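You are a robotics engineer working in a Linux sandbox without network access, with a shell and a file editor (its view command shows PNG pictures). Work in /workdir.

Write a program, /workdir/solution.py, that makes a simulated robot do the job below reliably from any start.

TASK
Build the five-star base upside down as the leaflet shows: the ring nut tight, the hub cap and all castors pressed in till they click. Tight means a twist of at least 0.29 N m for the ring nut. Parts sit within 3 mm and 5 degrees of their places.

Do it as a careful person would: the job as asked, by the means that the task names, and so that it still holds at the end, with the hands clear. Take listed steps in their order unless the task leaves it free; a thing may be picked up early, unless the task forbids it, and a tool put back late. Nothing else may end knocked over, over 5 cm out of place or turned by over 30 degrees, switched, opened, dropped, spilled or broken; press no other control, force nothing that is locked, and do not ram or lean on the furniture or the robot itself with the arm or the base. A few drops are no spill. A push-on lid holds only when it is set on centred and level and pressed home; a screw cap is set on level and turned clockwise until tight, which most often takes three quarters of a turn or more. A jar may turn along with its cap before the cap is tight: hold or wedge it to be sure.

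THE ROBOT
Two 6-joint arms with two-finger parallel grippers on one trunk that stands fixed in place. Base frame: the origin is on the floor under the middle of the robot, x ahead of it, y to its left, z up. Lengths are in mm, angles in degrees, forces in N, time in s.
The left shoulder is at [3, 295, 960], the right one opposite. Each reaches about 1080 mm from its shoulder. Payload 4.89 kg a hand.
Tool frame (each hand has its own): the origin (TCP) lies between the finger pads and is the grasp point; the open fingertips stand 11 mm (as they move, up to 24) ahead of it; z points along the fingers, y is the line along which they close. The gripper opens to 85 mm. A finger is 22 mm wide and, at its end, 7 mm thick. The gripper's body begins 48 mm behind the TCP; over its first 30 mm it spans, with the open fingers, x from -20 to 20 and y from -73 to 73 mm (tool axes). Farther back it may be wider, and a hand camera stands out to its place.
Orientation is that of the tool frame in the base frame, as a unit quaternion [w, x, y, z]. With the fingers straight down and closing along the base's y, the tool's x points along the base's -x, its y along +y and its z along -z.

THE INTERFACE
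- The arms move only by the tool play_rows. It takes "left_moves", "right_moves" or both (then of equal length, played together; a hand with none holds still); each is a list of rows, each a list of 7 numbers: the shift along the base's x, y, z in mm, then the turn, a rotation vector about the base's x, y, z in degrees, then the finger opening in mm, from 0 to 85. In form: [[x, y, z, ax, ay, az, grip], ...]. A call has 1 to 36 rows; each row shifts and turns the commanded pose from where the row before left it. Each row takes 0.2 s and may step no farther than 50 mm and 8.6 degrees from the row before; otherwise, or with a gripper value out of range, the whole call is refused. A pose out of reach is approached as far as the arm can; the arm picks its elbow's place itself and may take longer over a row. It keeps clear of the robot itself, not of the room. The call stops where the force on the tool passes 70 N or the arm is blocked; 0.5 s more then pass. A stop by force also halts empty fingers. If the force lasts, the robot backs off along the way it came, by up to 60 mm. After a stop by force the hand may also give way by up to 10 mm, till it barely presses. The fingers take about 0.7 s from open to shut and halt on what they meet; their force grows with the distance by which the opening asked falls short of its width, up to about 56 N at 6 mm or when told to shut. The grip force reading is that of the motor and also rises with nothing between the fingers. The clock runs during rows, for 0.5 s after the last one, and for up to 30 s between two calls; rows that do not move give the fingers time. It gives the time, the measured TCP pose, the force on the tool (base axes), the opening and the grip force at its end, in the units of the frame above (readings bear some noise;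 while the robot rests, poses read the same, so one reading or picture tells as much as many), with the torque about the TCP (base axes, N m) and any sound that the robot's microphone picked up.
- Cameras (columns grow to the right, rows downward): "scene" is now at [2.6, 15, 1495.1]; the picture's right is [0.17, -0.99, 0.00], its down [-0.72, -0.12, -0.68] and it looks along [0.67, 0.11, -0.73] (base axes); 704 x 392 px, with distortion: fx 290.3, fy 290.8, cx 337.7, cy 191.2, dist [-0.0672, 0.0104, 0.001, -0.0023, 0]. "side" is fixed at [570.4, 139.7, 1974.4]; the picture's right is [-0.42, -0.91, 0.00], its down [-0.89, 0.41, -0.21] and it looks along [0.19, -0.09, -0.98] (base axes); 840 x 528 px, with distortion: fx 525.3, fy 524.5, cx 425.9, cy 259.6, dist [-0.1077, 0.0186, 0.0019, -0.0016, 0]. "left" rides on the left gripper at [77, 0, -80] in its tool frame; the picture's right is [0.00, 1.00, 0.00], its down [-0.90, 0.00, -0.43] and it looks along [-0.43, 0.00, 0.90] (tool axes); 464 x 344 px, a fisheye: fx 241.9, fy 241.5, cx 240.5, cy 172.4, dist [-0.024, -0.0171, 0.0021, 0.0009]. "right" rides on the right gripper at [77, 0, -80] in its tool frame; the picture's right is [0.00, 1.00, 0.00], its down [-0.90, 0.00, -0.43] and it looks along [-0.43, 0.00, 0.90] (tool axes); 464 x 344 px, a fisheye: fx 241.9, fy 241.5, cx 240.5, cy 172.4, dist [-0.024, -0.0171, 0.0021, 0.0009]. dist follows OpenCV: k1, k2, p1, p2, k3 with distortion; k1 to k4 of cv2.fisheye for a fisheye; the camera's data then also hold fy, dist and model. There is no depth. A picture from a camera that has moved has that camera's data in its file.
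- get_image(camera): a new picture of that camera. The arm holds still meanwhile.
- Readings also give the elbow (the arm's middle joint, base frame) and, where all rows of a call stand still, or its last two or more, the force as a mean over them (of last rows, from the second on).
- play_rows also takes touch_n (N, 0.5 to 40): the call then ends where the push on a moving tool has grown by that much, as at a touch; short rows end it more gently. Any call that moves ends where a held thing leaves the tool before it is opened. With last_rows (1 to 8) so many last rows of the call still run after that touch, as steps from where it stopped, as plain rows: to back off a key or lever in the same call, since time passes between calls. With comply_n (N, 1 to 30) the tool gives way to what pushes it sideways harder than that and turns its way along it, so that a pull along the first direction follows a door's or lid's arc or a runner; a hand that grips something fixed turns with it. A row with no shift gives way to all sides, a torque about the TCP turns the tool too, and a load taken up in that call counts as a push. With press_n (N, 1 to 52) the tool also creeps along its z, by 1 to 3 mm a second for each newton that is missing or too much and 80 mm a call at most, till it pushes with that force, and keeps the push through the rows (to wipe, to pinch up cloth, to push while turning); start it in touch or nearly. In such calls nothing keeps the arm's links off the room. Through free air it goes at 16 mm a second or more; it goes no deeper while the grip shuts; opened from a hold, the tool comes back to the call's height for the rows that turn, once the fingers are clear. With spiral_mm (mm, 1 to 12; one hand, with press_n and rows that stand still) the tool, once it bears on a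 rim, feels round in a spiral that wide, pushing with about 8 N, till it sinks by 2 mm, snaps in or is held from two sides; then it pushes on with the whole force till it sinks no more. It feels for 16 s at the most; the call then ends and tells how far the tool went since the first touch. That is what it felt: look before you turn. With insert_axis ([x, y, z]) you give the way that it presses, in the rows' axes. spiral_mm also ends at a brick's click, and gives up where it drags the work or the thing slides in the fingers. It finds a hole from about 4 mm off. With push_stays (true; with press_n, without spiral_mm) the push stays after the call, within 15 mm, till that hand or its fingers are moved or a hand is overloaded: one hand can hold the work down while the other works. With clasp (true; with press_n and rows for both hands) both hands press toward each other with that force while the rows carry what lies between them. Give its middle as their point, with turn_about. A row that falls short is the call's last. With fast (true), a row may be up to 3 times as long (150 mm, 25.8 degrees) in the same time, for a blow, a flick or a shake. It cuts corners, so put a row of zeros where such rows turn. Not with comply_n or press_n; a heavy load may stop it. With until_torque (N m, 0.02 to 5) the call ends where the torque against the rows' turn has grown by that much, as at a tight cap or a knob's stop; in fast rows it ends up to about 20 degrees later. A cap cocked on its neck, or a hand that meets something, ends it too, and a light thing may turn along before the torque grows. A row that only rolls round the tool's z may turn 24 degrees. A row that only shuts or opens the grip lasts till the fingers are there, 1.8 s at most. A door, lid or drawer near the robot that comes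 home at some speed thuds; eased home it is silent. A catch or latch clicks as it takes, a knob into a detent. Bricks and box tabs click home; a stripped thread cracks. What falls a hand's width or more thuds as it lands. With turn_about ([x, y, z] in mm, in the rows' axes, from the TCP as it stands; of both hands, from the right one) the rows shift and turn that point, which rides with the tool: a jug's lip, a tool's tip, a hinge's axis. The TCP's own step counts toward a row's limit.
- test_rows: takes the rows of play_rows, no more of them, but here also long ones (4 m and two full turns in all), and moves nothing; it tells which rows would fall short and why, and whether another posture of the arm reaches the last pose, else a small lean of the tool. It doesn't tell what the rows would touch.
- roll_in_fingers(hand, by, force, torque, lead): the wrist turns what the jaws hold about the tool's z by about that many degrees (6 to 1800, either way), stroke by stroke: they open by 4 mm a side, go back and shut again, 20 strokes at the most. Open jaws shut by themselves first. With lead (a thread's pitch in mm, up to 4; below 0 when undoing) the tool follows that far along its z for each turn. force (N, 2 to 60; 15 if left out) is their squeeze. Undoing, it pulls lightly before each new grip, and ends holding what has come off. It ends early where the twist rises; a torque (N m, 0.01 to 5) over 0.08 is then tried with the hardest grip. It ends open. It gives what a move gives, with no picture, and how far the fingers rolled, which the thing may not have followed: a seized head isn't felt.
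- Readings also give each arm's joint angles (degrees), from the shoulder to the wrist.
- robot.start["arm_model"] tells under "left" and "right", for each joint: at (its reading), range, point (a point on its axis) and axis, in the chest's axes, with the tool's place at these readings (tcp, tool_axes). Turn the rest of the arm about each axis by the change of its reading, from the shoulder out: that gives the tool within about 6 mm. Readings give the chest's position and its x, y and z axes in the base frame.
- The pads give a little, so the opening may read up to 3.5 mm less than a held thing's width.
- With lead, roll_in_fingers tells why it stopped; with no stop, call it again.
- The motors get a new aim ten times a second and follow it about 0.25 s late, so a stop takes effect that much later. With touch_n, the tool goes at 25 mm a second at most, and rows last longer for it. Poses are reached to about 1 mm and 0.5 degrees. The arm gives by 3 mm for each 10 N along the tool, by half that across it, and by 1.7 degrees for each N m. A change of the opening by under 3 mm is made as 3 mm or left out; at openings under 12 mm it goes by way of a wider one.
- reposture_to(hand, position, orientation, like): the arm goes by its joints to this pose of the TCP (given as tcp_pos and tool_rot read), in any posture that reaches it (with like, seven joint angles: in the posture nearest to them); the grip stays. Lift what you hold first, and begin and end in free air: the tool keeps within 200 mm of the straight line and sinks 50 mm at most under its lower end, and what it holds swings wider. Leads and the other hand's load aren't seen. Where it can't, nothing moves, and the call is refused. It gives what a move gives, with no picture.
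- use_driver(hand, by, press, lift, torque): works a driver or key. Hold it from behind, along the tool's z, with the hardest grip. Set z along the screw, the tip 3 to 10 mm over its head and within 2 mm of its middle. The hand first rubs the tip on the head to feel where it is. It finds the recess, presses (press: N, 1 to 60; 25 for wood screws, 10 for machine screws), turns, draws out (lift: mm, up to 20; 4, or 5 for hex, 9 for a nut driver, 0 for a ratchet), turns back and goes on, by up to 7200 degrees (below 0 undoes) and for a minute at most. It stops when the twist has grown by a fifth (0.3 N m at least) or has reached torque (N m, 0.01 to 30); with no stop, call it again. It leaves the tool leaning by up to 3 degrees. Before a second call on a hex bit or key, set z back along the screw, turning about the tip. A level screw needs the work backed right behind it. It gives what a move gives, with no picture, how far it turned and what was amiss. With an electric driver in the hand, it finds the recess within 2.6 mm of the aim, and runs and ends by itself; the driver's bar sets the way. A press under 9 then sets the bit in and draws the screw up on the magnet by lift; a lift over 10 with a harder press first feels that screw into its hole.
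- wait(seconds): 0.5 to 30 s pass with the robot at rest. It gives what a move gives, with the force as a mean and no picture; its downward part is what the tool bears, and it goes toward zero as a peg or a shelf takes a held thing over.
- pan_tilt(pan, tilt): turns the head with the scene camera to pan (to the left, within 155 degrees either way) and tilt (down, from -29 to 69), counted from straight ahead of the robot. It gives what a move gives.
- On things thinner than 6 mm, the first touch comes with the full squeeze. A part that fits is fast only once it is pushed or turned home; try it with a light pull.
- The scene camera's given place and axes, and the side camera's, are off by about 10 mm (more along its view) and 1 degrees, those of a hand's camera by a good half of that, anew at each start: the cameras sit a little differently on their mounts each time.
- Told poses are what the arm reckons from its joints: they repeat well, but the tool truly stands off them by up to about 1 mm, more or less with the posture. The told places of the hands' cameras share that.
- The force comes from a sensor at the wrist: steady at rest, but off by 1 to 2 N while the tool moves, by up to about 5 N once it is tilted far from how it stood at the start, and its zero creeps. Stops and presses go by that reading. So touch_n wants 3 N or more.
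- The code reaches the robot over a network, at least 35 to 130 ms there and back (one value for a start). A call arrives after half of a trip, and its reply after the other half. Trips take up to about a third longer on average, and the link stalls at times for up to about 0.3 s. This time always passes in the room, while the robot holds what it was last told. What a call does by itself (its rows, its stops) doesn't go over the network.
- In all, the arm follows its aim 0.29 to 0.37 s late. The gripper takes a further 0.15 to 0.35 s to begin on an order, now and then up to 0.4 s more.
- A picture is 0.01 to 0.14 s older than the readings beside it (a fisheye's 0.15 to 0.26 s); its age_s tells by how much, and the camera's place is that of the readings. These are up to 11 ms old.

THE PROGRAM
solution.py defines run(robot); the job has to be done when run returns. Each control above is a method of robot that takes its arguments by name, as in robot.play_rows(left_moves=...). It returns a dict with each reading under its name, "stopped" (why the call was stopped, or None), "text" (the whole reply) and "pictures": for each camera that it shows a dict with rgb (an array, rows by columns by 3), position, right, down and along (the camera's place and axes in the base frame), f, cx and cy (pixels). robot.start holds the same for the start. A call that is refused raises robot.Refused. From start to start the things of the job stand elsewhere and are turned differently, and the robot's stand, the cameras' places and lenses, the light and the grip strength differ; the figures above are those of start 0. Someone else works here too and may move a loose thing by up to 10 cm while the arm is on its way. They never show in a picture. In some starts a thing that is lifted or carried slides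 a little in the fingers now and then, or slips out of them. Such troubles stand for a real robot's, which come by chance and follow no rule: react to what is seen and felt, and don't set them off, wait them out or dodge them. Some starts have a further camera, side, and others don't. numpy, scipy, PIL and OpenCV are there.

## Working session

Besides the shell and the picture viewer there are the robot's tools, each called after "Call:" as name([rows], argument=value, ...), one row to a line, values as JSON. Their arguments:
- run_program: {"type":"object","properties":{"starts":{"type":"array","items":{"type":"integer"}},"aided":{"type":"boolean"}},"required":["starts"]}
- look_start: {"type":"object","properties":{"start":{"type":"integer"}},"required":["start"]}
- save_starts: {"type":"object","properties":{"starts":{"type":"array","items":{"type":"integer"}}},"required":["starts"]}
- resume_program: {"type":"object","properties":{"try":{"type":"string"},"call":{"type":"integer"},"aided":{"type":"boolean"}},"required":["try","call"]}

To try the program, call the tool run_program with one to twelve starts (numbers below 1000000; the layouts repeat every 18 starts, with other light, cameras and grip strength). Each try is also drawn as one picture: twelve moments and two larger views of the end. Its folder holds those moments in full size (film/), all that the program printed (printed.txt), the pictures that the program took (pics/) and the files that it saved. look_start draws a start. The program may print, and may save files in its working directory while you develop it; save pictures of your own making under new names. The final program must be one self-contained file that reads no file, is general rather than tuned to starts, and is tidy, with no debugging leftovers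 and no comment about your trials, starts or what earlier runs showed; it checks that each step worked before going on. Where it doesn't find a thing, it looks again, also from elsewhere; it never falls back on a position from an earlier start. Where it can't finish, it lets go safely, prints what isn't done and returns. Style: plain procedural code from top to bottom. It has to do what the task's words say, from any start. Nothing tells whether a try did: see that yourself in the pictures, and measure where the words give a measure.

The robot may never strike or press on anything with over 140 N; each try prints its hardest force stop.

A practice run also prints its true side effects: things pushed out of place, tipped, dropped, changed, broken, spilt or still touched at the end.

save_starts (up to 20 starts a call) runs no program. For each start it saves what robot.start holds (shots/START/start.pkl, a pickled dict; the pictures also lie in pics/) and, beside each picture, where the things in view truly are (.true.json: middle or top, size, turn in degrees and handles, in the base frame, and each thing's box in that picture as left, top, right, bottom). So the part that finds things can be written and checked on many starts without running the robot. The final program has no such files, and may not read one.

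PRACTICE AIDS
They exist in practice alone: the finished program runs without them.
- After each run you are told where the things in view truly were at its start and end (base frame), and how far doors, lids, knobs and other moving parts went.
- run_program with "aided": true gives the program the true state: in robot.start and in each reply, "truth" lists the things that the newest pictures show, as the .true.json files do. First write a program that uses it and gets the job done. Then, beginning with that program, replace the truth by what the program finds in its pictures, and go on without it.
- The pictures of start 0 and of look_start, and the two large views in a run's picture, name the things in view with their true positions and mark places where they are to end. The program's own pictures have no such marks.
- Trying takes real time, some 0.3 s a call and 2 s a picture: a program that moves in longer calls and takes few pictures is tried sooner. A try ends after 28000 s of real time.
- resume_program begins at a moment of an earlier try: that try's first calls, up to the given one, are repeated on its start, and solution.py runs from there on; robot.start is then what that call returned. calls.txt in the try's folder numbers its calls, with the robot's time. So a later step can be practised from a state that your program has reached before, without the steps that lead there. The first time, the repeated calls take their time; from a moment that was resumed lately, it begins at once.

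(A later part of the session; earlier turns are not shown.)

View /workdir/tmp/v.png

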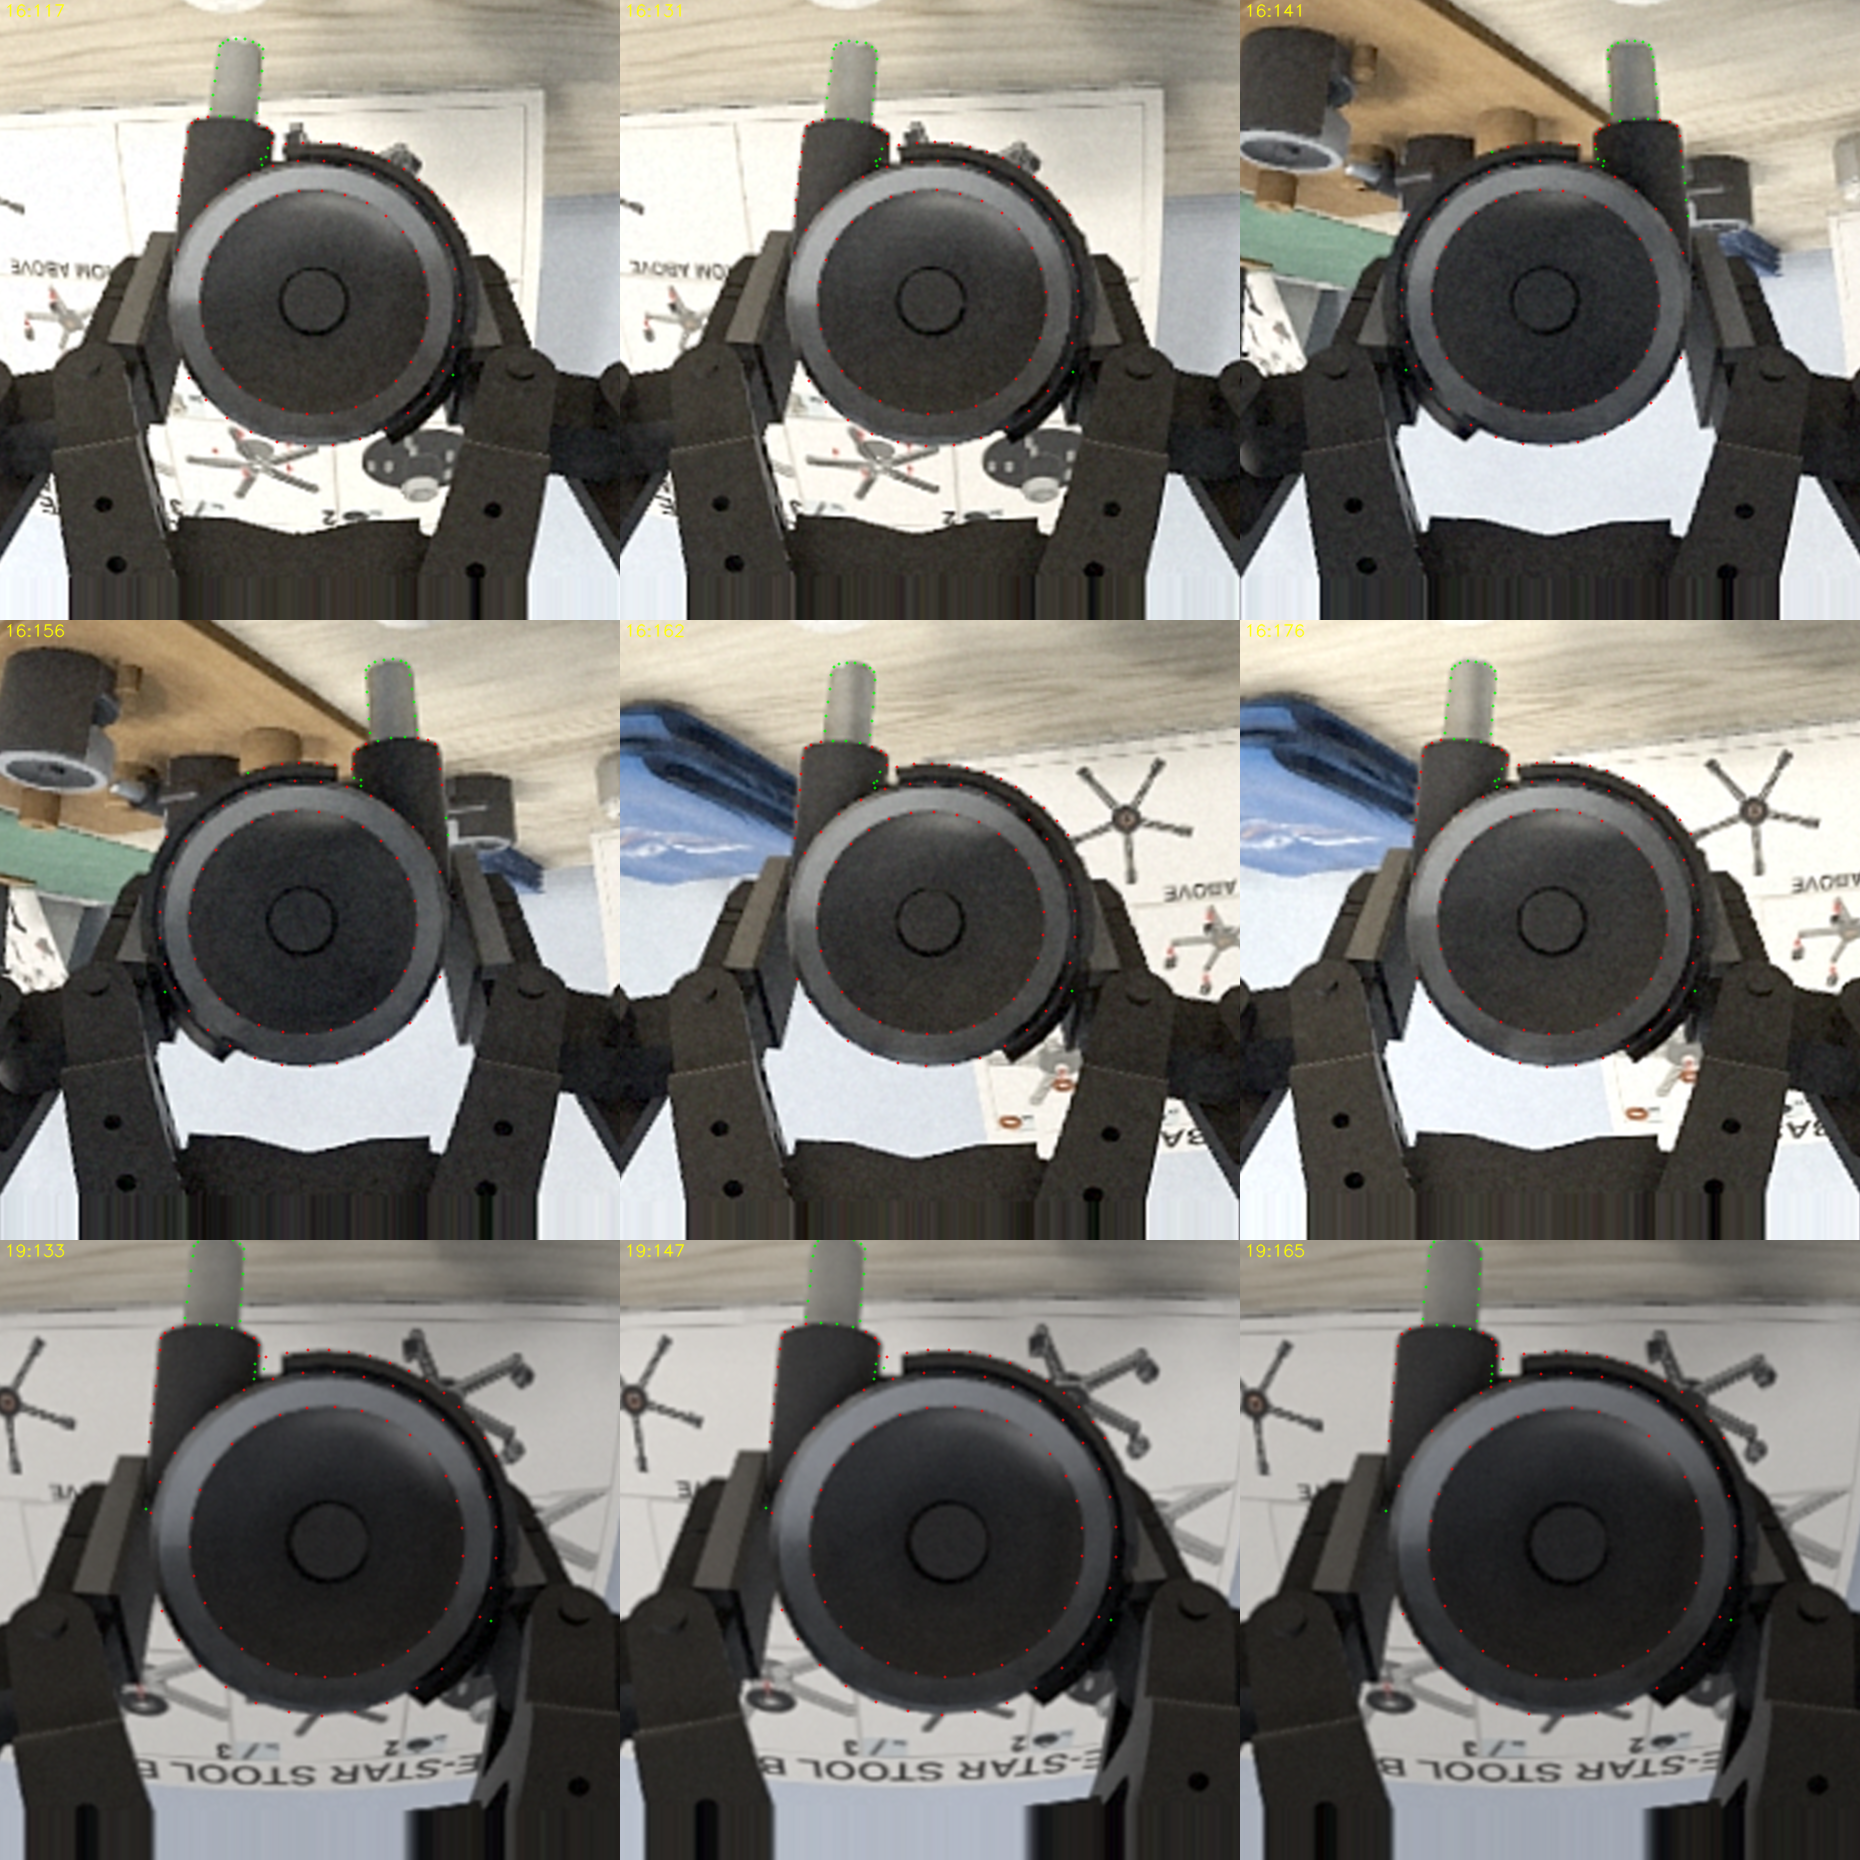

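```bash
cd /workdir; awk '/ leg [0-9.]+ moved/{f=1} f{print} /choice.*cap/{if(f) exit}' runs/011_start17/log.txt | grep -v 'view' | cut -c1-150 | head -150
```

```text
 320.7 leg 0.88 moved [-0.1  0.7 -0. ] [0.  0.  0.1]
 320.7 leg 0.84 moved [ 0.1  0.2 -0. ] [-0.  -0.   0.3]
 320.7 leg 0.83 moved [-0.4 -0.1 -0. ] [0.  0.  0.2]
 320.7 leg 0.86 moved [ 0.8  0.3 -0. ] [ 0.  -0.  -0.3]
 320.7 leg 0.83 moved [-2.6  0.2 -0. ] [0. 0. 0.]
 324.4    . l 12 [800.4 221.3 835.2] lean 0 roll 156 F [-0.2  0.6  0.4] Mz 0.02 w 69.8  
 326.3    . l 6 touch_=5 [801.2 220.4 810.1] lean 0 roll 156 F [-0.3  0.4  0.2] Mz 0.01 w 69.8  
 328.4    . l 1 [801.6 221.  810.6] lean 0 roll 156 F [-0.7  3.1  1.2] Mz 0.01 w 55.8  
 336.3    . l 36 press_=8 until_=0.18 [801.6 221.2 808.8] lean 0 roll -150 F [-2.1  1.3  8.7] Mz 0.05 w 55.8  
 337.6    . l 3 press_=8 [801.6 221.2 808.8] lean 0 roll -150 F [-1.4  1.4  6.7] Mz 0.04 w 55.8  
 339.4    . l 1 [801.6 221.2 808.8] lean 0 roll -150 F [-0.2  0.5  0.9] Mz 0.01 w 70.6  
 340.3    . l 1 [801.8 220.3 830.5] lean 0 roll -150 F [-0.1  0.3  0. ] Mz 0.0 w 70.6  
 340.3 stroke 0 0.03
 346.2    . l 26 [801.4 220.4 834.6] lean 0 roll 156 F [0.  0.6 0.5] Mz 0.01 w 70.6  
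 348.1    . l 6 touch_=5 [801.1 221.2 810.9] lean 0 roll 156 F [0.3 0.4 0.4] Mz 0.02 w 70.6  
 350.1    . l 1 [801.2 221.2 810.5] lean 0 roll 156 F [ 0.  -0.2  0.1] Mz 0.02 w 56.2  
 358.0    . l 36 press_=8 until_=0.18 [801.2 220.8 809. ] lean 0 roll -150 F [-1.9  0.4  8.6] Mz 0.06 w 56.2  
 359.3    . l 3 press_=8 [801.2 220.8 809. ] lean 0 roll -150 F [-2.1  0.9  8.9] Mz 0.06 w 56.2  
 361.0    . l 1 [801.2 220.8 809. ] lean 0 roll -150 F [-0.3  0.2  0.5] Mz 0.02 w 71.0  
 362.0    . l 1 [801.3 220.9 830.2] lean 0 roll -150 F [0.1 0.1 0.1] Mz 0.0 w 71.0  
 362.0 stroke 1 0.04
 367.9    . l 26 [800.7 220.9 835.1] lean 0 roll 156 F [ 0.4 -0.3  0.9] Mz 0.01 w 71.0  
 369.8    . l 6 touch_=5 [801.2 221.1 810.8] lean 0 roll 156 F [0.1 0.2 1.2] Mz 0.03 w 71.0  
 372.0    . l 1 [801.3 221.2 810.3] lean 0 roll 156 F [-0.3  0.1  0.7] Mz 0.02 w 55.8  
 379.9    . l 36 press_=8 until_=0.18 [801.2 220.9 808.5] lean 0 roll -150 F [-2.3  0.6  8. ] Mz 0.07 w 55.8  
 381.2    . l 3 press_=8 [801.2 220.9 808.5] lean 0 roll -150 F [-2.2  0.2  8.5] Mz 0.06 w 55.8  
 382.9    . l 1 [801.2 220.9 808.5] lean 0 roll -150 F [0.1 0.2 0.3] Mz 0.01 w 70.6  
 383.9    . l 1 [800.8 221.1 830. ] lean 0 roll -150 F [-0.2 -0.6 -0.3] Mz 0.0 w 70.6  
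 383.9 stroke 2 0.03
 389.8    . l 26 [801.3 221.1 834.5] lean 0 roll 156 F [0.6 0.5 0.7] Mz 0.02 w 70.6  
 391.7    . l 6 touch_=5 [801.  221.3 811.4] lean 0 roll 156 F [0.4 0.1 0.3] Mz 0.03 w 70.6  
 393.7    . l 1 [801.  221.3 811.5] lean 0 roll 156 F [0.2 0.2 2.7] Mz 0.03 w 54.2  
 398.5    . l 36 press_=8 until_=0.18 [801.4 220.8 810.7] lean 0 roll -11 F [1.3 0.6 1.9] Mz -0.47 w 54.2 the torque grew by the amount asked; the 
 399.8    . l 3 press_=8 [801.4 220.8 810.6] lean 0 roll -10 F [-2.9  0.8  7.9] Mz 0.0 w 54.2  
 400.7    . l 17 press_=8 until_=0.18 [801.4 220.8 810.6] lean 0 roll -11 F [-0.7 -0.4  0.9] Mz -0.25 w 54.2 the torque grew by the amount asked; the 
 402.0    . l 3 press_=8 [801.4 220.8 810.6] lean 1 roll -11 F [-2.8  0.3  8. ] Mz -0.23 w 54.2  
 402.9    . l 17 press_=8 until_=0.18 [801.3 220.8 810.6] lean 1 roll -11 F [-0.7  0.5  1.2] Mz -0.35 w 54.2 the torque grew by the amount asked; the 
 404.2    . l 3 press_=8 [801.3 220.8 810.6] lean 1 roll -11 F [-1.6  0.5  8.8] Mz -0.33 w 54.2  
 405.1    . l 17 press_=8 until_=0.18 [801.3 220.8 810.6] lean 1 roll -12 F [-0.5  1.8  2.1] Mz -0.57 w 54.2 the torque grew by the amount asked; the 
 406.4    . l 3 press_=8 [801.3 220.8 810.5] lean 1 roll -12 F [-1.5  1.5  8.4] Mz -0.21 w 54.2  
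 407.3    . l 17 press_=8 until_=0.18 [801.4 220.7 810.5] lean 1 roll -12 F [0.5 0.9 1.8] Mz -0.54 w 54.2 the torque grew by the amount asked; the 
 408.6    . l 3 press_=8 [801.4 220.7 810.5] lean 1 roll -12 F [-1.1  1.3  8.2] Mz -0.21 w 54.2  
 409.5    . l 17 press_=8 until_=0.18 [801.7 220.6 810.5] lean 1 roll -13 F [ 0.6  1.5 -0.2] Mz -0.22 w 54.2 the torque grew by the amount asked; the 
 410.8    . l 3 press_=8 [801.7 220.6 810.5] lean 1 roll -13 F [-3.2  1.3  8.3] Mz -0.22 w 54.2  
 411.7    . l 17 press_=8 until_=0.18 [801.8 220.7 810.5] lean 1 roll -14 F [-2.1  0.1  1.9] Mz -0.6 w 53.8 the torque grew by the amount asked; the 
 413.1    . l 3 press_=8 [801.8 220.8 810.4] lean 1 roll -13 F [-3.6  0.2  8.2] Mz -0.26 w 53.8  
 413.9    . l 17 press_=8 until_=0.18 [802.2 220.8 810.3] lean 1 roll -14 F [-1.6  0.7  0.5] Mz -0.32 w 53.8 the torque grew by the amount asked; the 
 415.2    . l 3 press_=8 [802.2 220.8 810.3] lean 2 roll -14 F [-2.2  0.2  6.8] Mz 0.09 w 53.8  
 416.1    . l 17 press_=8 until_=0.18 [802.1 220.8 810.3] lean 2 roll -14 F [0.  0.  1.2] Mz -0.24 w 53.8 the torque grew by the amount asked; the 
 417.4    . l 3 press_=8 [802.1 220.8 810.2] lean 2 roll -14 F [-2.4  0.1  6.9] Mz -0.31 w 53.8  
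 418.3    . l 17 press_=8 until_=0.18 [802.1 220.6 810.2] lean 2 roll -15 F [0.8 0.5 2.1] Mz -0.31 w 53.8 the torque grew by the amount asked; the 
 419.6    . l 3 press_=8 [802.1 220.6 810.2] lean 2 roll -15 F [-2.8  0.4 10.6] Mz -0.4 w 53.8  
 420.5    . l 17 press_=8 until_=0.18 [802.4 220.3 810.2] lean 2 roll -15 F [-0.4  0.4  2. ] Mz -0.33 w 53.8 the torque grew by the amount asked; the 
 421.9    . l 3 press_=8 [802.4 220.4 810.1] lean 2 roll -15 F [-1.8  0.8  8.7] Mz -0.32 w 53.8  
 422.7    . l 17 press_=8 until_=0.18 [802.5 220.4 810.1] lean 2 roll -16 F [-0.9  2.3  2.6] Mz -0.67 w 53.8 the torque grew by the amount asked; the 
 424.1    . l 3 press_=8 [802.4 220.4 810.1] lean 2 roll -16 F [-3.4  1.4  8.2] Mz -0.29 w 53.8  
 424.9    . l 16 press_=8 until_=0.18 [802.9 220.  809.8] lean 2 roll -16 F [-0.5  0.8  1.8] Mz -0.52 w 53.8 the torque grew by the amount asked; the 
 426.2    . l 3 press_=8 [802.8 220.1 809.7] lean 2 roll -16 F [-3.4  0.5  9. ] Mz -0.43 w 53.8  
 427.1    . l 16 press_=8 until_=0.18 [803.1 219.9 809.7] lean 2 roll -17 F [0.7 0.4 0.3] Mz -0.31 w 53.8 the torque grew by the amount asked; the 
 428.4    . l 3 press_=8 [803.1 219.9 809.7] lean 2 roll -17 F [-1.5  1.3  7.9] Mz -0.38 w 53.8  
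 429.3    . l 16 press_=8 until_=0.18 [803.4 219.4 809.9] lean 3 roll -17 F [-0.2  1.1  0. ] Mz -0.17 w 53.8 the torque grew by the amount asked; the 
 430.6    . l 3 press_=8 [803.4 219.5 809.9] lean 3 roll -17 F [-2.5  0.4  6.9] Mz -0.15 w 53.8  
 432.4    . l 1 [803.4 219.5 809.8] lean 3 roll -17 F [0.2 0.2 0.2] Mz 0.01 w 69.8  
 433.3    . l 1 [802.4 220.6 830.2] lean 3 roll -17 F [0.5 0.8 0.1] Mz -0.02 w 69.8  
 433.3 stroke 3 -0.18
 437.4    . l 17 [801.1 220.3 834.6] lean 0 roll 156 F [0.4 0.5 0.7] Mz 0.02 w 69.8  
 439.4    . l 6 touch_=5 [801.  220.7 811.1] lean 0 roll 156 F [-0.2  0.   0.5] Mz 0.03 w 69.8  
 441.5    . l 1 [801.  220.8 811.2] lean 0 roll 156 F [ 0.4 -0.2  0.2] Mz 0.27 w 55.4  
 442.4    . l 36 press_=8 until_=0.18 [801.2 221.1 811.2] lean 0 roll 156 F [1.3 1.  0.5] Mz -0.38 w 54.2 the torque grew by the amount asked; the 
 443.7    . l 3 press_=8 [801.2 221.1 811.2] lean 0 roll 156 F [-3.1  0.2  7. ] Mz -0.15 w 54.2  
 444.5    . l 36 press_=8 until_=0.18 [801.4 220.8 811.2] lean 0 roll 156 F [1.4 1.5 0.5] Mz -0.4 w 54.2 the torque grew by the amount asked; the 
 445.9    . l 3 press_=8 [801.4 220.8 811.1] lean 1 roll 156 F [-0.5  2.3  8.5] Mz -0.23 w 54.2  
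 446.7    . l 36 press_=8 until_=0.18 [801.4 220.8 811.1] lean 1 roll 155 F [-0.8  1.5  1.5] Mz -0.18 w 54.2 the torque grew by the amount asked; the 
 448.0    . l 3 press_=8 [801.4 220.8 811. ] lean 1 roll 155 F [-2.8  0.1  7. ] Mz 0.06 w 54.2  
 448.9    . l 36 press_=8 until_=0.18 [801.9 220.8 811. ] lean 1 roll 155 F [ 0.4 -0.2  0.7] Mz -0.03 w 54.2 the torque grew by the amount asked; the 
 450.2    . l 3 press_=8 [801.9 220.8 810.9] lean 1 roll 155 F [-2.6 -0.4  7.1] Mz -0.03 w 54.2  
 451.1    . l 36 press_=8 until_=0.18 [801.9 220.7 810.9] lean 1 roll 154 F [1.2 0.7 0.2] Mz -0.18 w 53.8 the torque grew by the amount asked; the 
 452.4    . l 3 press_=8 [801.9 220.7 810.8] lean 1 roll 155 F [-1.7  1.6  9.9] Mz -0.59 w 53.8  
 453.3    . l 36 press_=8 until_=0.18 [802.4 220.7 810.8] lean 1 roll 154 F [-1.2  0.   0. ] Mz -0.11 w 53.8 the torque grew by the amount asked; the 
 454.6    . l 3 press_=8 [802.4 220.8 810.8] lean 1 roll 154 F [-1.8  2.   9.9] Mz -0.49 w 53.8  
 455.6    . l 36 press_=8 until_=0.18 [802.2 221.  810.6] lean 1 roll 153 F [-1.4  2.8  0.7] Mz -0.44 w 53.8 the torque grew by the amount asked; the 
 456.9    . l 3 press_=8 [802.2 221.  810.6] lean 1 roll 153 F [-2.5  2.   9.5] Mz -0.78 w 53.8  
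 457.8    . l 36 press_=8 until_=0.18 [802.1 221.1 810.6] lean 1 roll 153 F [-1.   0.4  0.2] Mz -0.38 w 53.8 the torque grew by the amount asked; the 
 459.1    . l 3 press_=8 [802.1 221.2 810.5] lean 2 roll 153 F [-1.1  1.5  7.3] Mz -0.17 w 53.8  
 460.0    . l 36 press_=8 until_=0.18 [801.9 221.2 810.5] lean 2 roll 152 F [ 0.1 -1.1 -0.2] Mz -0.15 w 53.8 the torque grew by the amount asked; the 
 461.3    . l 3 press_=8 [802.  221.2 810.4] lean 2 roll 152 F [-0.9  0.6  7.4] Mz -0.17 w 53.8  
 462.2    . l 36 press_=8 until_=0.18 [802.  221.3 810.4] lean 2 roll 152 F [0.5 1.  0.3] Mz -0.18 w 53.8 the torque grew by the amount asked; the 
 463.5    . l 3 press_=8 [802.  221.3 810.4] lean 2 roll 152 F [-1.   1.4  7.2] Mz -0.21 w 53.8  
 464.4    . l 36 press_=8 until_=0.18 [802.1 221.3 810.4] lean 2 roll 151 F [-1.6  0.3  1.8] Mz -0.62 w 53.8 the torque grew by the amount asked; the 
 465.7    . l 3 press_=8 [802.2 221.4 810.3] lean 2 roll 151 F [-3.3  0.2  7.1] Mz -0.1 w 53.8  
 466.6    . l 36 press_=8 until_=0.18 [802.3 221.3 810.3] lean 2 roll 150 F [0.5 2.3 1.6] Mz -0.37 w 53.8 the torque grew by the amount asked; the 
 467.9    . l 3 press_=8 [802.3 221.3 810.2] lean 2 roll 151 F [-2.2  2.4  9.2] Mz -0.59 w 53.8  
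 468.8    . l 36 press_=8 until_=0.18 [802.7 221.2 810.2] lean 2 roll 150 F [-1.4  0.5  0.9] Mz -0.29 w 53.8 the torque grew by the amount asked; the 
 470.1    . l 3 press_=8 [802.7 221.2 810.1] lean 3 roll 150 F [-2.9  0.2  6.8] Mz 0.04 w 53.8  
 471.0    . l 36 press_=8 until_=0.18 [802.7 221.2 810.3] lean 3 roll 149 F [-1.1 -1.   0.2] Mz -0.37 w 53.8 the torque grew by the amount asked; the 
 472.3    . l 3 press_=8 [802.7 221.3 810.2] lean 3 roll 149 F [-2.6 -0.4  6.8] Mz -0.15 w 53.8  
 473.2    . l 36 press_=8 until_=0.18 [802.7 221.4 810.2] lean 3 roll 148 F [ 0.2 -1.  -0.1] Mz 0.22 w 53.8 the torque grew by the amount asked; the 
 474.5    . l 3 press_=8 [802.8 221.4 810.1] lean 3 roll 149 F [-0.6  1.4  8.1] Mz -0.29 w 53.8  
 476.6    . l 1 [802.8 221.4 810. ] lean 3 roll 149 F [0.5 0.2 0.1] Mz 0.0 w 70.6  
 477.6    . l 1 [802.1 221.5 831.4] lean 3 roll 149 F [ 0.4  0.1 -0.1] Mz -0.01 w 70.6  
 477.6 stroke 4 -0.32
 479.5    . l 6 [801.2 221.5 834.4] lean 0 roll 156 F [-0.1  0.   0.1] Mz 0.03 w 70.6  
 481.4    . l 6 touch_=5 [800.6 220.3 810.7] lean 0 roll 156 F [0.  0.  0.4] Mz 0.02 w 70.6  
 483.4    . l 1 [801.7 221.8 811.7] lean 0 roll 156 F [2.8 4.6 2.3] Mz -0.26 w 55.8  
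 484.2    . l 36 press_=8 until_=0.18 [801.  221.2 811.6] lean 0 roll 155 F [-1.5 -0.6  1.5] Mz -0.17 w 54.2 the torque grew by the amount asked; the 
 485.5    . l 3 press_=8 [801.2 221.3 811.6] lean 0 roll 155 F [-5.1  1.7  9.7] Mz -0.34 w 54.2  
 486.4    . l 36 press_=8 until_=0.18 [801.4 221.4 811.5] lean 0 roll 154 F [2.2 0.  0.3] Mz 0.12 w 54.2 the torque grew by the amount asked; the 
 487.7    . l 3 press_=8 [801.4 221.4 811.4] lean 0 roll 155 F [-0.6  1.8  8.5] Mz -0.42 w 54.2  
 488.6    . l 36 press_=8 until_=0.18 [801.8 221.5 811.3] lean 0 roll 154 F [ 0.5 -0.2  0.4] Mz -0.41 w 53.8 the torque grew by the amount asked; the 
 489.9    . l 3 press_=8 [801.8 221.5 811.3] lean 0 roll 154 F [-2.4  1.9  9.9] Mz -0.35 w 53.8  
 490.8    . l 36 press_=8 until_=0.18 [801.9 221.6 811.3] lean 1 roll 153 F [0.8 0.3 0.4] Mz -0.28 w 53.8 the torque grew by the amount asked; the 
 492.1    . l 3 press_=8 [801.9 221.6 811.2] lean 1 roll 153 F [-1.6  0.6  9. ] Mz -0.62 w 53.8  
 493.1    . l 36 press_=8 until_=0.18 [802.  221.6 811.2] lean 1 roll 152 F [ 0.2 -0.7 -0.1] Mz -0.23 w 53.8 the torque grew by the amount asked; the 
 494.4    . l 3 press_=8 [802.  221.6 811.2] lean 1 roll 153 F [-1.9  2.   9. ] Mz -0.53 w 53.8  
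 495.3    . l 36 press_=8 until_=0.18 [801.9 221.6 811.1] lean 1 roll 152 F [-1.5 -1.   1.1] Mz -0.37 w 53.8 the torque grew by the amount asked; the 
 496.6    . l 3 press_=8 [801.9 221.7 811.1] lean 1 roll 152 F [-2.9  1.1  8.3] Mz -0.16 w 53.8  
 497.4    . l 36 press_=8 until_=0.18 [802.2 221.6 811.1] lean 1 roll 152 F [-2.1 -0.5  1.6] Mz -0.57 w 53.8 the torque grew by the amount asked; the 
 498.8    . l 3 press_=8 [802.2 221.6 811. ] lean 1 roll 152 F [-1.2  1.6  7.7] Mz -0.12 w 53.8  
 499.6    . l 36 press_=8 until_=0.18 [802.3 221.8 811. ] lean 1 roll 151 F [1.7 1.8 0.5] Mz -0.25 w 53.8 the torque grew by the amount asked; the 
 501.0    . l 3 press_=8 [802.3 221.8 810.9] lean 1 roll 151 F [-1.6  1.9  8.5] Mz -0.32 w 53.8  
 501.9    . l 36 press_=8 until_=0.18 [802.2 221.8 810.9] lean 1 roll 150 F [-1.   0.6  0.6] Mz -0.55 w 53.8 the torque grew by the amount asked; the 
 503.2    . l 3 press_=8 [802.2 221.8 810.9] lean 1 roll 150 F [-2.6  1.   9. ] Mz -0.65 w 53.8  
 504.1    . l 36 press_=8 until_=0.18 [802.2 221.9 810.9] lean 2 roll 149 F [1.1 1.2 2. ] Mz -0.44 w 53.8 the torque grew by the amount asked; the 
 505.4    . l 3 press_=8 [802.2 221.9 810.8] lean 2 roll 149 F [-2.6  1.   9.4] Mz -0.41 w 53.8  
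 506.3    . l 36 press_=8 until_=0.18 [802.1 222.  810.8] lean 2 roll 149 F [-1.2 -0.8  1.2] Mz -0.75 w 53.8 the torque grew by the amount asked; the 
 507.6    . l 3 press_=8 [801.8 221.8 810.9] lean 2 roll 149 F [-1.9 -0.8  6.7] Mz -0.04 w 53.8  
 508.5    . l 36 press_=8 until_=0.18 [801.7 221.9 810.9] lean 2 roll 148 F [ 0.  -0.4 -0.4] Mz 0.18 w 53.8 the torque grew by the amount asked; the 
 509.8    . l 3 press_=8 [801.7 221.9 810.8] lean 2 roll 148 F [-0.9  1.4  8.3] Mz -0.33 w 53.8  
 510.7    . l 36 press_=8 until_=0.18 [801.9 221.7 810.7] lean 2 roll 148 F [-1.1 -0.1  0.9] Mz 0.01 w 53.8 the torque grew by the amount asked; the 
 512.0    . l 3 press_=8 [801.9 221.7 810.6] lean 2 roll 148 F [-1.5  2.3  9.2] Mz -0.25 w 53.8  
 512.9    . l 36 press_=8 until_=0.18 [802.3 221.5 810.6] lean 2 roll 148 F [-0.2  1.5  1.8] Mz -0.22 w 53.8 the torque grew by the amount asked; the 
 514.2    . l 3 press_=8 [802.3 221.5 810.5] lean 2 roll 148 F [-1.8  2.3  9.9] Mz -0.64 w 53.8  
 515.1    . l 36 press_=8 until_=0.18 [802.3 221.7 810.5] lean 2 roll 147 F [-2.2  0.   1.9] Mz -0.46 w 53.8 the torque grew by the amount asked; the 
 516.4    . l 3 press_=8 [802.7 221.8 810.2] lean 3 roll 147 F [-3.   0.1  6.7] Mz 0.01 w 53.8  
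 518.6    . l 1 [802.7 221.8 810.2] lean 3 roll 147 F [0.  0.5 0.2] Mz 0.01 w 69.8  
 519.5    . l 1 [801.4 221.6 830.8] lean 2 roll 147 F [-0.2  0.5  0.1] Mz -0.01 w 69.8  
 519.5 stroke 5 -0.01
 519.5 MISHAP the ring nut doesn't get tight
 521.2    . l 5 [801.3 221.6 900.7] lean 2 roll 147 F [ 0.3  0.3 -0.1] Mz 0.0 w 69.8  
 524.4    . l 12 [744.8 188.5 995.2] lean 0 roll 38 F [0.3 0.8 0.2] Mz -0.01 w 85.0  
 526.4    . l 6 [649.  167.1 958.1] lean 0 roll 41 F [0.4 0.2 0. ] Mz 0.02 w 85.0  
 528.4    . l 6 [838.7 168.  957.7] lean 0 roll 38 F [-0.2 -0.2  0. ] Mz 0.0 w 85.0  
 530.9    . l 8 [838.4 488.  958.3] lean 0 roll 15 F [0.  0.3 0.3] Mz 0.01 w 85.0  
 533.0    . l 6 [649.1 487.4 958.1] lean 0 roll 10 F [0.4 0.1 0.1] Mz 0.01 w 85.0  
 535.4    . l 8 [559.9 639.5 999.9] lean 0 roll -38 F [ 0.  -0.6 -0.4] Mz 0.01 w 85.0  
 539.5    . r 17 [710.9 223.5 984.8] lean 12 roll -66 F [-0.7  0.   0. ] Mz -0.02 w 85.0  
 542.6    . r 11 [ 648.4 -168.1  958.4] lean 0 roll -41 F [-0.1  0.8 -0.1] Mz -0.01 w 85.0  
 544.8    . r 7 [ 839.6 -167.5  958. ] lean 0 roll -39 F [0.4 0.6 0. ] Mz -0.01 w 85.0  
 547.5    . r 9 [790.4  90.1 946.8] lean 12 roll -56 F [ 0.7 -0.4 -0.3] Mz 0.01 w 85.0  
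 549.7    . r 7 [649.  111.9 958.4] lean 0 roll -62 F [ 0.8 -0.6  0.2] Mz 0.0 w 85.0  
```

```bash
cd /workdir; awk '/stroke 5/{c++} c>=1' runs/011_start17/log.txt | awk '/stroke|press_=(8|20)|MISHAP/' | awk '$1<900' | cut -c1-120 | awk '{ if ($0 ~ /stroke|MISHAP/) print "\n" $0; else {for(i=1;i<=NF;i++){ if($i=="roll") r=$(i+1); if($i=="Mz") m=$(i+1); if($i=="w") w=$(i+1)}; printf "(%s r%s M%s w%s) ", $4, r, m, w} }'; for s in 16 19 21; do echo; echo == $s; grep -E 'stroke|press_=(8|20)' runs/011_start$s/log.txt | awk '{ if ($0 ~ /stroke|MISHAP/) print "\n" $0; else {for(i=1;i<=NF;i++){ if($i=="roll") r=$(i+1); if($i=="Mz") m=$(i+1); if($i=="w") w=$(i+1)}; printf "(%s r%s M%s w%s) ", $4, r, m, w} }'; done; for s in 12 14 15; do echo; echo == $s;  grep -iE 'stroke|until' -A1 runs/010_start$s/log.txt | cut -c1-140 | tail -12; done
```

```text
 519.5 stroke 5 -0.01

 519.5 MISHAP the ring nut doesn't get tight
(36 r155 M-0.49 w54.2) (3 r155 M-0.07 w54.2) (36 r154 M-0.28 w53.8) (3 r154 M-0.46 w53.8) (36 r154 M-0.63 w53.8) (3 r154 M-0.47 w53.8) (36 r153 M-0.34 w53.8) (3 r153 M-0.03 w53.8) (36 r152 M0.06 w53.8) (3 r152 M-0.11 w53.8) (36 r152 M-0.69 w53.8) (3 r152 M-0.23 w53.8) (36 r151 M-0.33 w53.8) (3 r151 M-0.7 w53.8) (36 r150 M-0.3 w53.8) (3 r150 M-0.42 w53.8) (36 r149 M-0.49 w53.8) (3 r149 M-0.71 w53.8) (36 r148 M-0.49 w53.8) (3 r149 M-0.58 w53.8) (36 r148 M-0.48 w53.8) (3 r148 M-0.71 w53.8) (36 r147 M-0.65 w53.8) (3 r147 M-0.62 w53.8) (36 r146 M-0.19 w53.8) (3 r147 M-0.4 w53.8) (36 r146 M-0.33 w53.8) (3 r146 M-0.78 w53.8) (35 r145 M-0.13 w53.8) (3 r145 M-0.33 w53.8) 
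 632.4 stroke 0 -0.37
(36 r154 M-0.29 w55.0) (3 r154 M-0.24 w55.0) (36 r153 M-0.38 w53.8) (3 r153 M-0.33 w53.8) (36 r152 M-0.53 w53.8) (3 r152 M-0.23 w53.8) (36 r151 M-0.12 w53.8) (3 r152 M-0.46 w53.8) (36 r151 M-0.25 w53.8) (3 r151 M0.05 w53.8) (36 r150 M-0.7 w53.8) (3 r150 M-0.13 w53.8) (36 r150 M-0.72 w53.8) (3 r150 M-0.48 w53.8) (36 r149 M-0.47 w53.8) (3 r149 M-0.28 w53.8) (36 r148 M-0.08 w53.8) (3 r148 M-0.64 w53.8) (36 r147 M-0.49 w53.8) (3 r148 M-0.52 w53.8) (36 r147 M-0.4 w53.8) (3 r147 M-0.52 w53.8) (36 r146 M-0.55 w53.8) (3 r147 M-0.29 w53.8) (36 r146 M-0.26 w53.8) (3 r146 M-0.54 w53.8) (36 r146 M-0.66 w53.8) (3 r146 M-0.53 w53.8) (35 r145 M-0.15 w53.8) (3 r145 M-0.12 w53.8) 
 675.0 stroke 1 -0.17
(36 r155 M-0.36 w55.4) (3 r155 M-0.46 w55.4) (36 r154 M-0.51 w54.2) (3 r154 M-0.54 w54.2) (36 r153 M-0.52 w53.8) (3 r153 M-0.77 w53.8) (36 r153 M-0.3 w53.8) (3 r153 M-0.62 w53.8) (36 r152 M-0.43 w53.8) (3 r152 M-0.24 w53.8) (36 r152 M-0.54 w53.8) (3 r152 M-0.39 w53.8) (36 r151 M-0.17 w53.8) (3 r151 M-0.32 w53.8) (36 r150 M-0.13 w53.8) (3 r150 M-0.17 w53.8) (36 r150 M-0.36 w53.8) (3 r150 M0.11 w53.8) (36 r149 M-0.3 w53.8) (3 r149 M-0.62 w53.8) (36 r148 M-0.49 w53.8) (3 r148 M-0.4 w53.8) (36 r147 M-0.51 w53.8) (3 r148 M-0.02 w53.8) (36 r147 M-0.17 w53.8) (3 r147 M-0.32 w53.8) (36 r146 M-0.47 w53.8) (3 r147 M-0.15 w53.8) (36 r146 M-0.24 w53.8) (3 r146 M-0.37 w53.8) 
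 717.1 stroke 2 -0.39
(36 r155 M-0.47 w55.8) (3 r155 M-0.15 w55.8) (36 r154 M-0.13 w55.4) (3 r154 M-0.11 w55.4) (36 r152 M-0.33 w53.8) (3 r152 M-0.69 w53.8) (36 r151 M-0.51 w53.8) (3 r152 M-0.19 w53.8) (36 r151 M-0.35 w53.8) (3 r151 M-0.54 w53.8) (36 r150 M0.0 w53.8) (3 r150 M-0.28 w53.8) (36 r150 M-0.61 w53.8) (3 r150 M-0.37 w53.8) (36 r149 M-0.23 w53.8) (3 r149 M-0.62 w53.8) (36 r149 M-0.39 w53.8) (3 r149 M-0.19 w53.8) (36 r148 M-0.25 w53.8) (3 r148 M-0.59 w53.8) (36 r147 M-0.73 w53.8) (3 r148 M-0.41 w53.8) (36 r147 M-0.33 w53.8) (3 r147 M-0.24 w53.8) (36 r146 M-0.26 w53.8) (3 r146 M-0.31 w53.8) (36 r145 M-0.58 w53.8) (3 r146 M-0.22 w53.8) (35 r145 M0.12 w53.8) (3 r145 M-0.47 w53.8) 
 759.2 stroke 3 -0.51
(36 r155 M-0.71 w55.8) (3 r155 M-0.2 w55.8) (36 r154 M-0.45 w55.0) (3 r154 M-0.66 w55.0) (36 r152 M-0.09 w53.8) (3 r152 M-0.36 w53.8) (36 r151 M-0.46 w53.8) (3 r151 M-0.36 w53.8) (36 r151 M-0.54 w53.8) (3 r151 M-0.51 w53.8) (36 r150 M-0.56 w53.8) (3 r150 M-0.29 w53.8) (36 r149 M-0.29 w53.8) (3 r150 M-0.31 w53.8) (36 r149 M-0.38 w53.8) (3 r149 M-0.11 w53.8) (36 r149 M-0.64 w53.8) (3 r148 M0.0 w53.8) (36 r148 M-0.31 w53.8) (3 r148 M-0.08 w53.8) (36 r147 M-0.67 w53.8) (3 r147 M-0.25 w53.8) (36 r146 M-0.46 w53.8) (3 r147 M-0.21 w53.8) (36 r146 M-0.56 w53.8) (3 r146 M-0.27 w53.8) (36 r145 M-0.09 w53.8) (3 r145 M-0.75 w53.8) (35 r145 M-0.35 w53.8) (3 r145 M-0.51 w53.8) 
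 801.2 stroke 4 -0.54
(36 r155 M-0.49 w56.2) (3 r155 M-0.49 w56.2) (36 r155 M-0.48 w55.4) (3 r155 M-0.13 w55.4) (36 r153 M-0.43 w54.2) (3 r154 M-0.65 w54.2) (36 r152 M-0.43 w53.8) (3 r153 M-0.32 w54.2) (36 r152 M-0.03 w53.8) (3 r152 M-0.16 w53.8) (36 r151 M-0.1 w53.8) (3 r151 M-0.31 w53.8) (36 r150 M-0.21 w53.8) (3 r150 M-0.55 w53.8) (36 r150 M-0.6 w53.8) (3 r150 M-0.26 w53.8) (36 r149 M-0.44 w53.8) (3 r149 M-0.28 w53.8) (36 r149 M-0.27 w53.8) (3 r149 M-0.59 w53.8) (36 r148 M-0.64 w53.8) (3 r148 M-0.26 w53.8) (36 r147 M-0.11 w53.8) (3 r147 M0.01 w53.8) (36 r147 M-0.54 w53.8) (3 r147 M-0.04 w53.8) (36 r146 M-0.59 w53.8) (3 r146 M-0.08 w53.8) (36 r145 M-0.53 w53.8) (3 r145 M0.1 w53.8) 
 843.2 stroke 5 0.07

 843.2 MISHAP the ring nut doesn't get tight

== 16
(36 r-150 M0.01 w54.4) (3 r-150 M-0.02 w54.4) 
 329.4 stroke 0 -0.03
(36 r-150 M0.04 w55.6) (3 r-150 M0.03 w55.6) 
 351.2 stroke 1 0.03
(36 r-150 M0.04 w55.9) (3 r-150 M0.01 w55.9) 
 373.0 stroke 2 0.02
(36 r-11 M-0.47 w55.6) (3 r-10 M-0.1 w55.6) (17 r-12 M-0.51 w55.2) (3 r-11 M-0.35 w55.2) (17 r-12 M-0.75 w54.4) (3 r-12 M-0.46 w54.4) (17 r-12 M-0.28 w54.4) (3 r-12 M-0.04 w54.4) (17 r-12 M-0.21 w54.0) (3 r-12 M-0.25 w54.0) (17 r-13 M-0.3 w54.0) (3 r-12 M-0.11 w54.0) (17 r-13 M-0.15 w54.0) (3 r-13 M0.36 w54.0) (2 r-13 M0.91 w54.0) (3 r-13 M0.66 w54.0) 
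 407.9 stroke 3 0.66

== 19
(36 r-150 M0.03 w56.0) (3 r-150 M0.03 w56.0) 
 366.8 stroke 0 0.02
(36 r-150 M0.02 w56.0) (3 r-150 M0.03 w56.0) 
 389.6 stroke 1 0.03
(36 r-150 M0.05 w55.2) (3 r-150 M0.05 w55.2) 
 411.4 stroke 2 0.04
(36 r-10 M-0.41 w54.4) (3 r-9 M0.1 w54.0) (17 r-11 M-0.45 w54.0) (3 r-10 M-0.12 w54.0) (17 r-11 M-0.14 w54.0) (3 r-11 M0.16 w54.0) (2 r-11 M0.81 w54.0) (3 r-11 M0.76 w54.0) 
 437.3 stroke 3 0.75

== 21
(36 r-150 M0.04 w56.0) (3 r-150 M0.04 w56.0) 
 332.4 stroke 0 0.02
(36 r-150 M0.04 w55.6) (3 r-150 M0.04 w55.6) 
 354.2 stroke 1 0.03
(36 r-150 M0.05 w54.8) (3 r-150 M0.03 w54.8) 
 375.8 stroke 2 0.02
(36 r-11 M-0.26 w54.4) (3 r-10 M0.32 w54.4) (2 r-11 M0.53 w54.4) (3 r-12 M0.14 w54.4) (17 r-17 M0.3 w54.0) (3 r-17 M0.35 w54.0) (2 r-18 M1.08 w54.0) (3 r-18 M0.94 w54.0) 
 402.0 stroke 3 0.91

== 12

== 14

== 15
--
 281.3    . l 13 press_=8 until_=0.18 [737.9 151.1 809.2] lean 0 roll -156 F [-4.8 -0.9  8.9] Mz 0.04 w 54.1  
 281.3 stroke 624 None
 283.0    . l 1 [737.9 151.1 809.2] lean 0 roll -156 F [0.1 0.3 0.2] Mz -0.01 w 70.0  
--
 298.7    . l 36 press_=8 until_=0.18 [737.8 151.3 809.9] lean 0 roll -154 F [-4.3 -2.2  7. ] Mz 0.02 w 55.9  
 298.7 stroke 933 None
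 300.4    . l 1 [737.8 151.3 809.9] lean 0 roll -154 F [0.3 0.4 0. ] Mz -0.01 w 70.4  
--
 311.4    . l 36 press_=8 until_=0.18 [739.2 151.9 811.1] lean 0 roll 7 F [0.6 1.  0.1] Mz -0.25 w 55.6 the torque grew by the amount asked;
 311.4 stroke 1083 stopped in row 18 (left hand): the torque grew by the amount asked; the commanded pose is now the measured one
 312.6    . l 3 press_=20 [739.2 151.9 811. ] lean 0 roll 5 F [-5.8  2.8 20.4] Mz 0.49 w 55.6  
```

```bash
cd /workdir; for s in 19 21 17; do echo == $s; grep -v '^ *[0-9.]*    \. ' runs/011_start$s/log.txt | awk '/choice.*castor/{exit} {print}' | grep -E -B5 -A3 "MISHAP the (base|there)|MISHAP there" | cut -c1-150 | head -60; done
```

```text
== 19
 466.5 inspect 0.81 cap [665.  404.8 754.4] z[-0.7  -0.33  0.63] yaw -64.0 moved [ 8.   6.1 -0.1] [-49.6 -46.   27.5]
 466.5 choice left 1.2 True 4 cap [665.  404.8 754.4] z[-0.7  -0.33  0.63] yaw -64.0
 477.9    view 60 left
 477.9 hold 0.98 moved [ 0.7 -0.2  0.2] [-0.  -0.1 -0. ] [98. 91. 29. 80. 57. 18. 58.  5. 42. 59. -4. 67.]
 477.9 base 0.23 moved [0.2 0.3 0. ] [-0.  -0.  -0.5]
 477.9 MISHAP the base isn't where it was
 477.9    view 61 left
 477.9 base 0.24 moved [0.2 0.3 0. ] [-0.  -0.  -0.5]
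 477.9    search 0 0.74 leg [638.2 124.3 755. ] z[0. 0. 1.] yaw -133.2
--
 665.5 inspect 0.9 bush [ 636.  -157.3  762.6] z[-0.  0.  1.] yaw 0.2 moved [-1.2 -0.9 -0. ] [-0.  -0.   0.2]
 665.5 choice left 0.0 True 0 bush [ 636.  -157.3  762.6] z[-0.  0.  1.] yaw 0.2
 674.9    view 90 left
 674.9 hold 0.87 moved [0.3 0.  0.1] [-0.  -0.2  0. ] [87. 59. 51. 85. 10. 75. 27. 23. 69. 28.  2. 26.]
 674.9 base 0.26 moved [ 1.2 -0.7  0. ] [-0.  -0.  -0.2]
 674.9 MISHAP the base isn't where it was
 676.8    view 91 left
 676.8 base 0.8 moved [6.2 2.2 0. ] [ 0.  -0.  -0.1]
 688.1    view 92 left
== 21
 407.7 inspect 0.9 cap [832.4 595.  759.5] z[0. 0. 1.] yaw 0.7 moved [ 0.4 -0.7 -0. ] [0.  0.  0.9]
 407.7 choice left 0.0 True 0 cap [832.4 595.  759.5] z[0. 0. 1.] yaw 0.7
 417.1    view 53 left
 417.1 hold 0.85 moved [-0.2 -0.3  0.1] [0.  0.3 0. ] [85. 52. 29. 67.  1. 61. 12. 11. 38. 23.  5.  5.]
 417.1 base 0.42 moved [-0.4  0.1 -0. ] [-0.  -0.   1.3]
 417.1 MISHAP the base isn't where it was
 419.2    view 54 left
 419.2 base 0.43 moved [-0.4  0.2 -0. ] [-0.  -0.   1.3]
 419.2    search 0 0.64 leg [764.6 125.4 754.9] z[-0. -0.  1.] yaw -60.2
== 17
1182.9 choice left inf True 0 bush [806.6 -36.5 753.6] z[ 0. -0.  1.] yaw -0.1
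1191.2    view 95 right
1193.7    view 96 right
1193.7 inspect 0.86 bush [806.4 -35.8 753.6] z[-0. -0.  1.] yaw 0.3 moved [-0.2  0.7  0. ] [ 0.  -0.   0.4]
1193.7 choice left inf True 0 bush [806.4 -35.8 753.6] z[-0. -0.  1.] yaw 0.3
1193.7 MISHAP there is no way to take the bush to its place
1204.0    view 97 left
1206.3    view 98 left
1208.3    view 99 left
--
1229.4 choice left inf True 0 bush [806.1 -36.  753.6] z[-0. -0.  1.] yaw 0.2
1239.9    view 107 right
1242.6    view 108 right
1242.6 inspect 0.86 bush [806.4 -36.1 753.6] z[-0.  0.  1.] yaw 0.1 moved [ 0.3 -0.   0. ] [-0.  -0.  -0.1]
1242.6 choice left inf True 0 bush [806.4 -36.1 753.6] z[-0.  0.  1.] yaw 0.1
1242.6 MISHAP there is no way to take the bush to its place
1252.9    view 109 left
1254.9    view 110 left
1257.0    view 111 left
--
1278.1 choice left inf True 0 bush [806.1 -35.9 753.6] z[-0. -0.  1.] yaw -0.1
1288.6    view 119 right
1291.3    view 120 right
1291.3 inspect 0.86 bush [806.3 -36.  753.6] z[-0. -0.  1.] yaw -0.0 moved [ 0.3 -0.1 -0. ] [ 0.  -0.   0.1]
1291.3 choice left inf True 0 bush [806.3 -36.  753.6] z[-0. -0.  1.] yaw -0.0
1291.3 MISHAP there is no way to take the bush to its place
1301.3    view 121 left
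1303.8    view 122 left
1305.8    view 123 left
--
1327.2 choice left inf True 0 bush [806.2 -35.8 753.6] z[ 0. -0.  1.] yaw 0.1
1342.1    view 131 right
1344.7    view 132 right
1344.7 inspect 0.86 bush [806.4 -36.  753.6] z[-0. -0.  1.] yaw -0.1 moved [ 0.1 -0.2  0. ] [-0.  -0.  -0.2]
1344.7 choice left inf True 0 bush [806.4 -36.  753.6] z[-0. -0.  1.] yaw -0.1
1344.7 MISHAP there is no way to take the bush to its place
1354.9    view 133 left
1357.1    view 134 left
1359.2    view 135 left
--
1379.9 choice left inf True 0 bush [806.2 -36.  753.6] z[-0. -0.  1.] yaw 0.0
1389.4    view 143 right
1391.8    view 144 right
1391.8 inspect 0.87 bush [807.4 -36.  751.3] z[-0.01  0.    1.  ] yaw -0.1 moved [ 1.4  0.  -2.3] [-0.1 -0.8 -0.1]
1391.8 choice left inf True 0 bush [807.4 -36.  751.3] z[-0.01  0.    1.  ] yaw -0.1
1391.8 MISHAP there is no way to take the bush to its place
1391.8 Traceback (most recent call last):
  File "solution.py", line 1603, in persist
    step()
```

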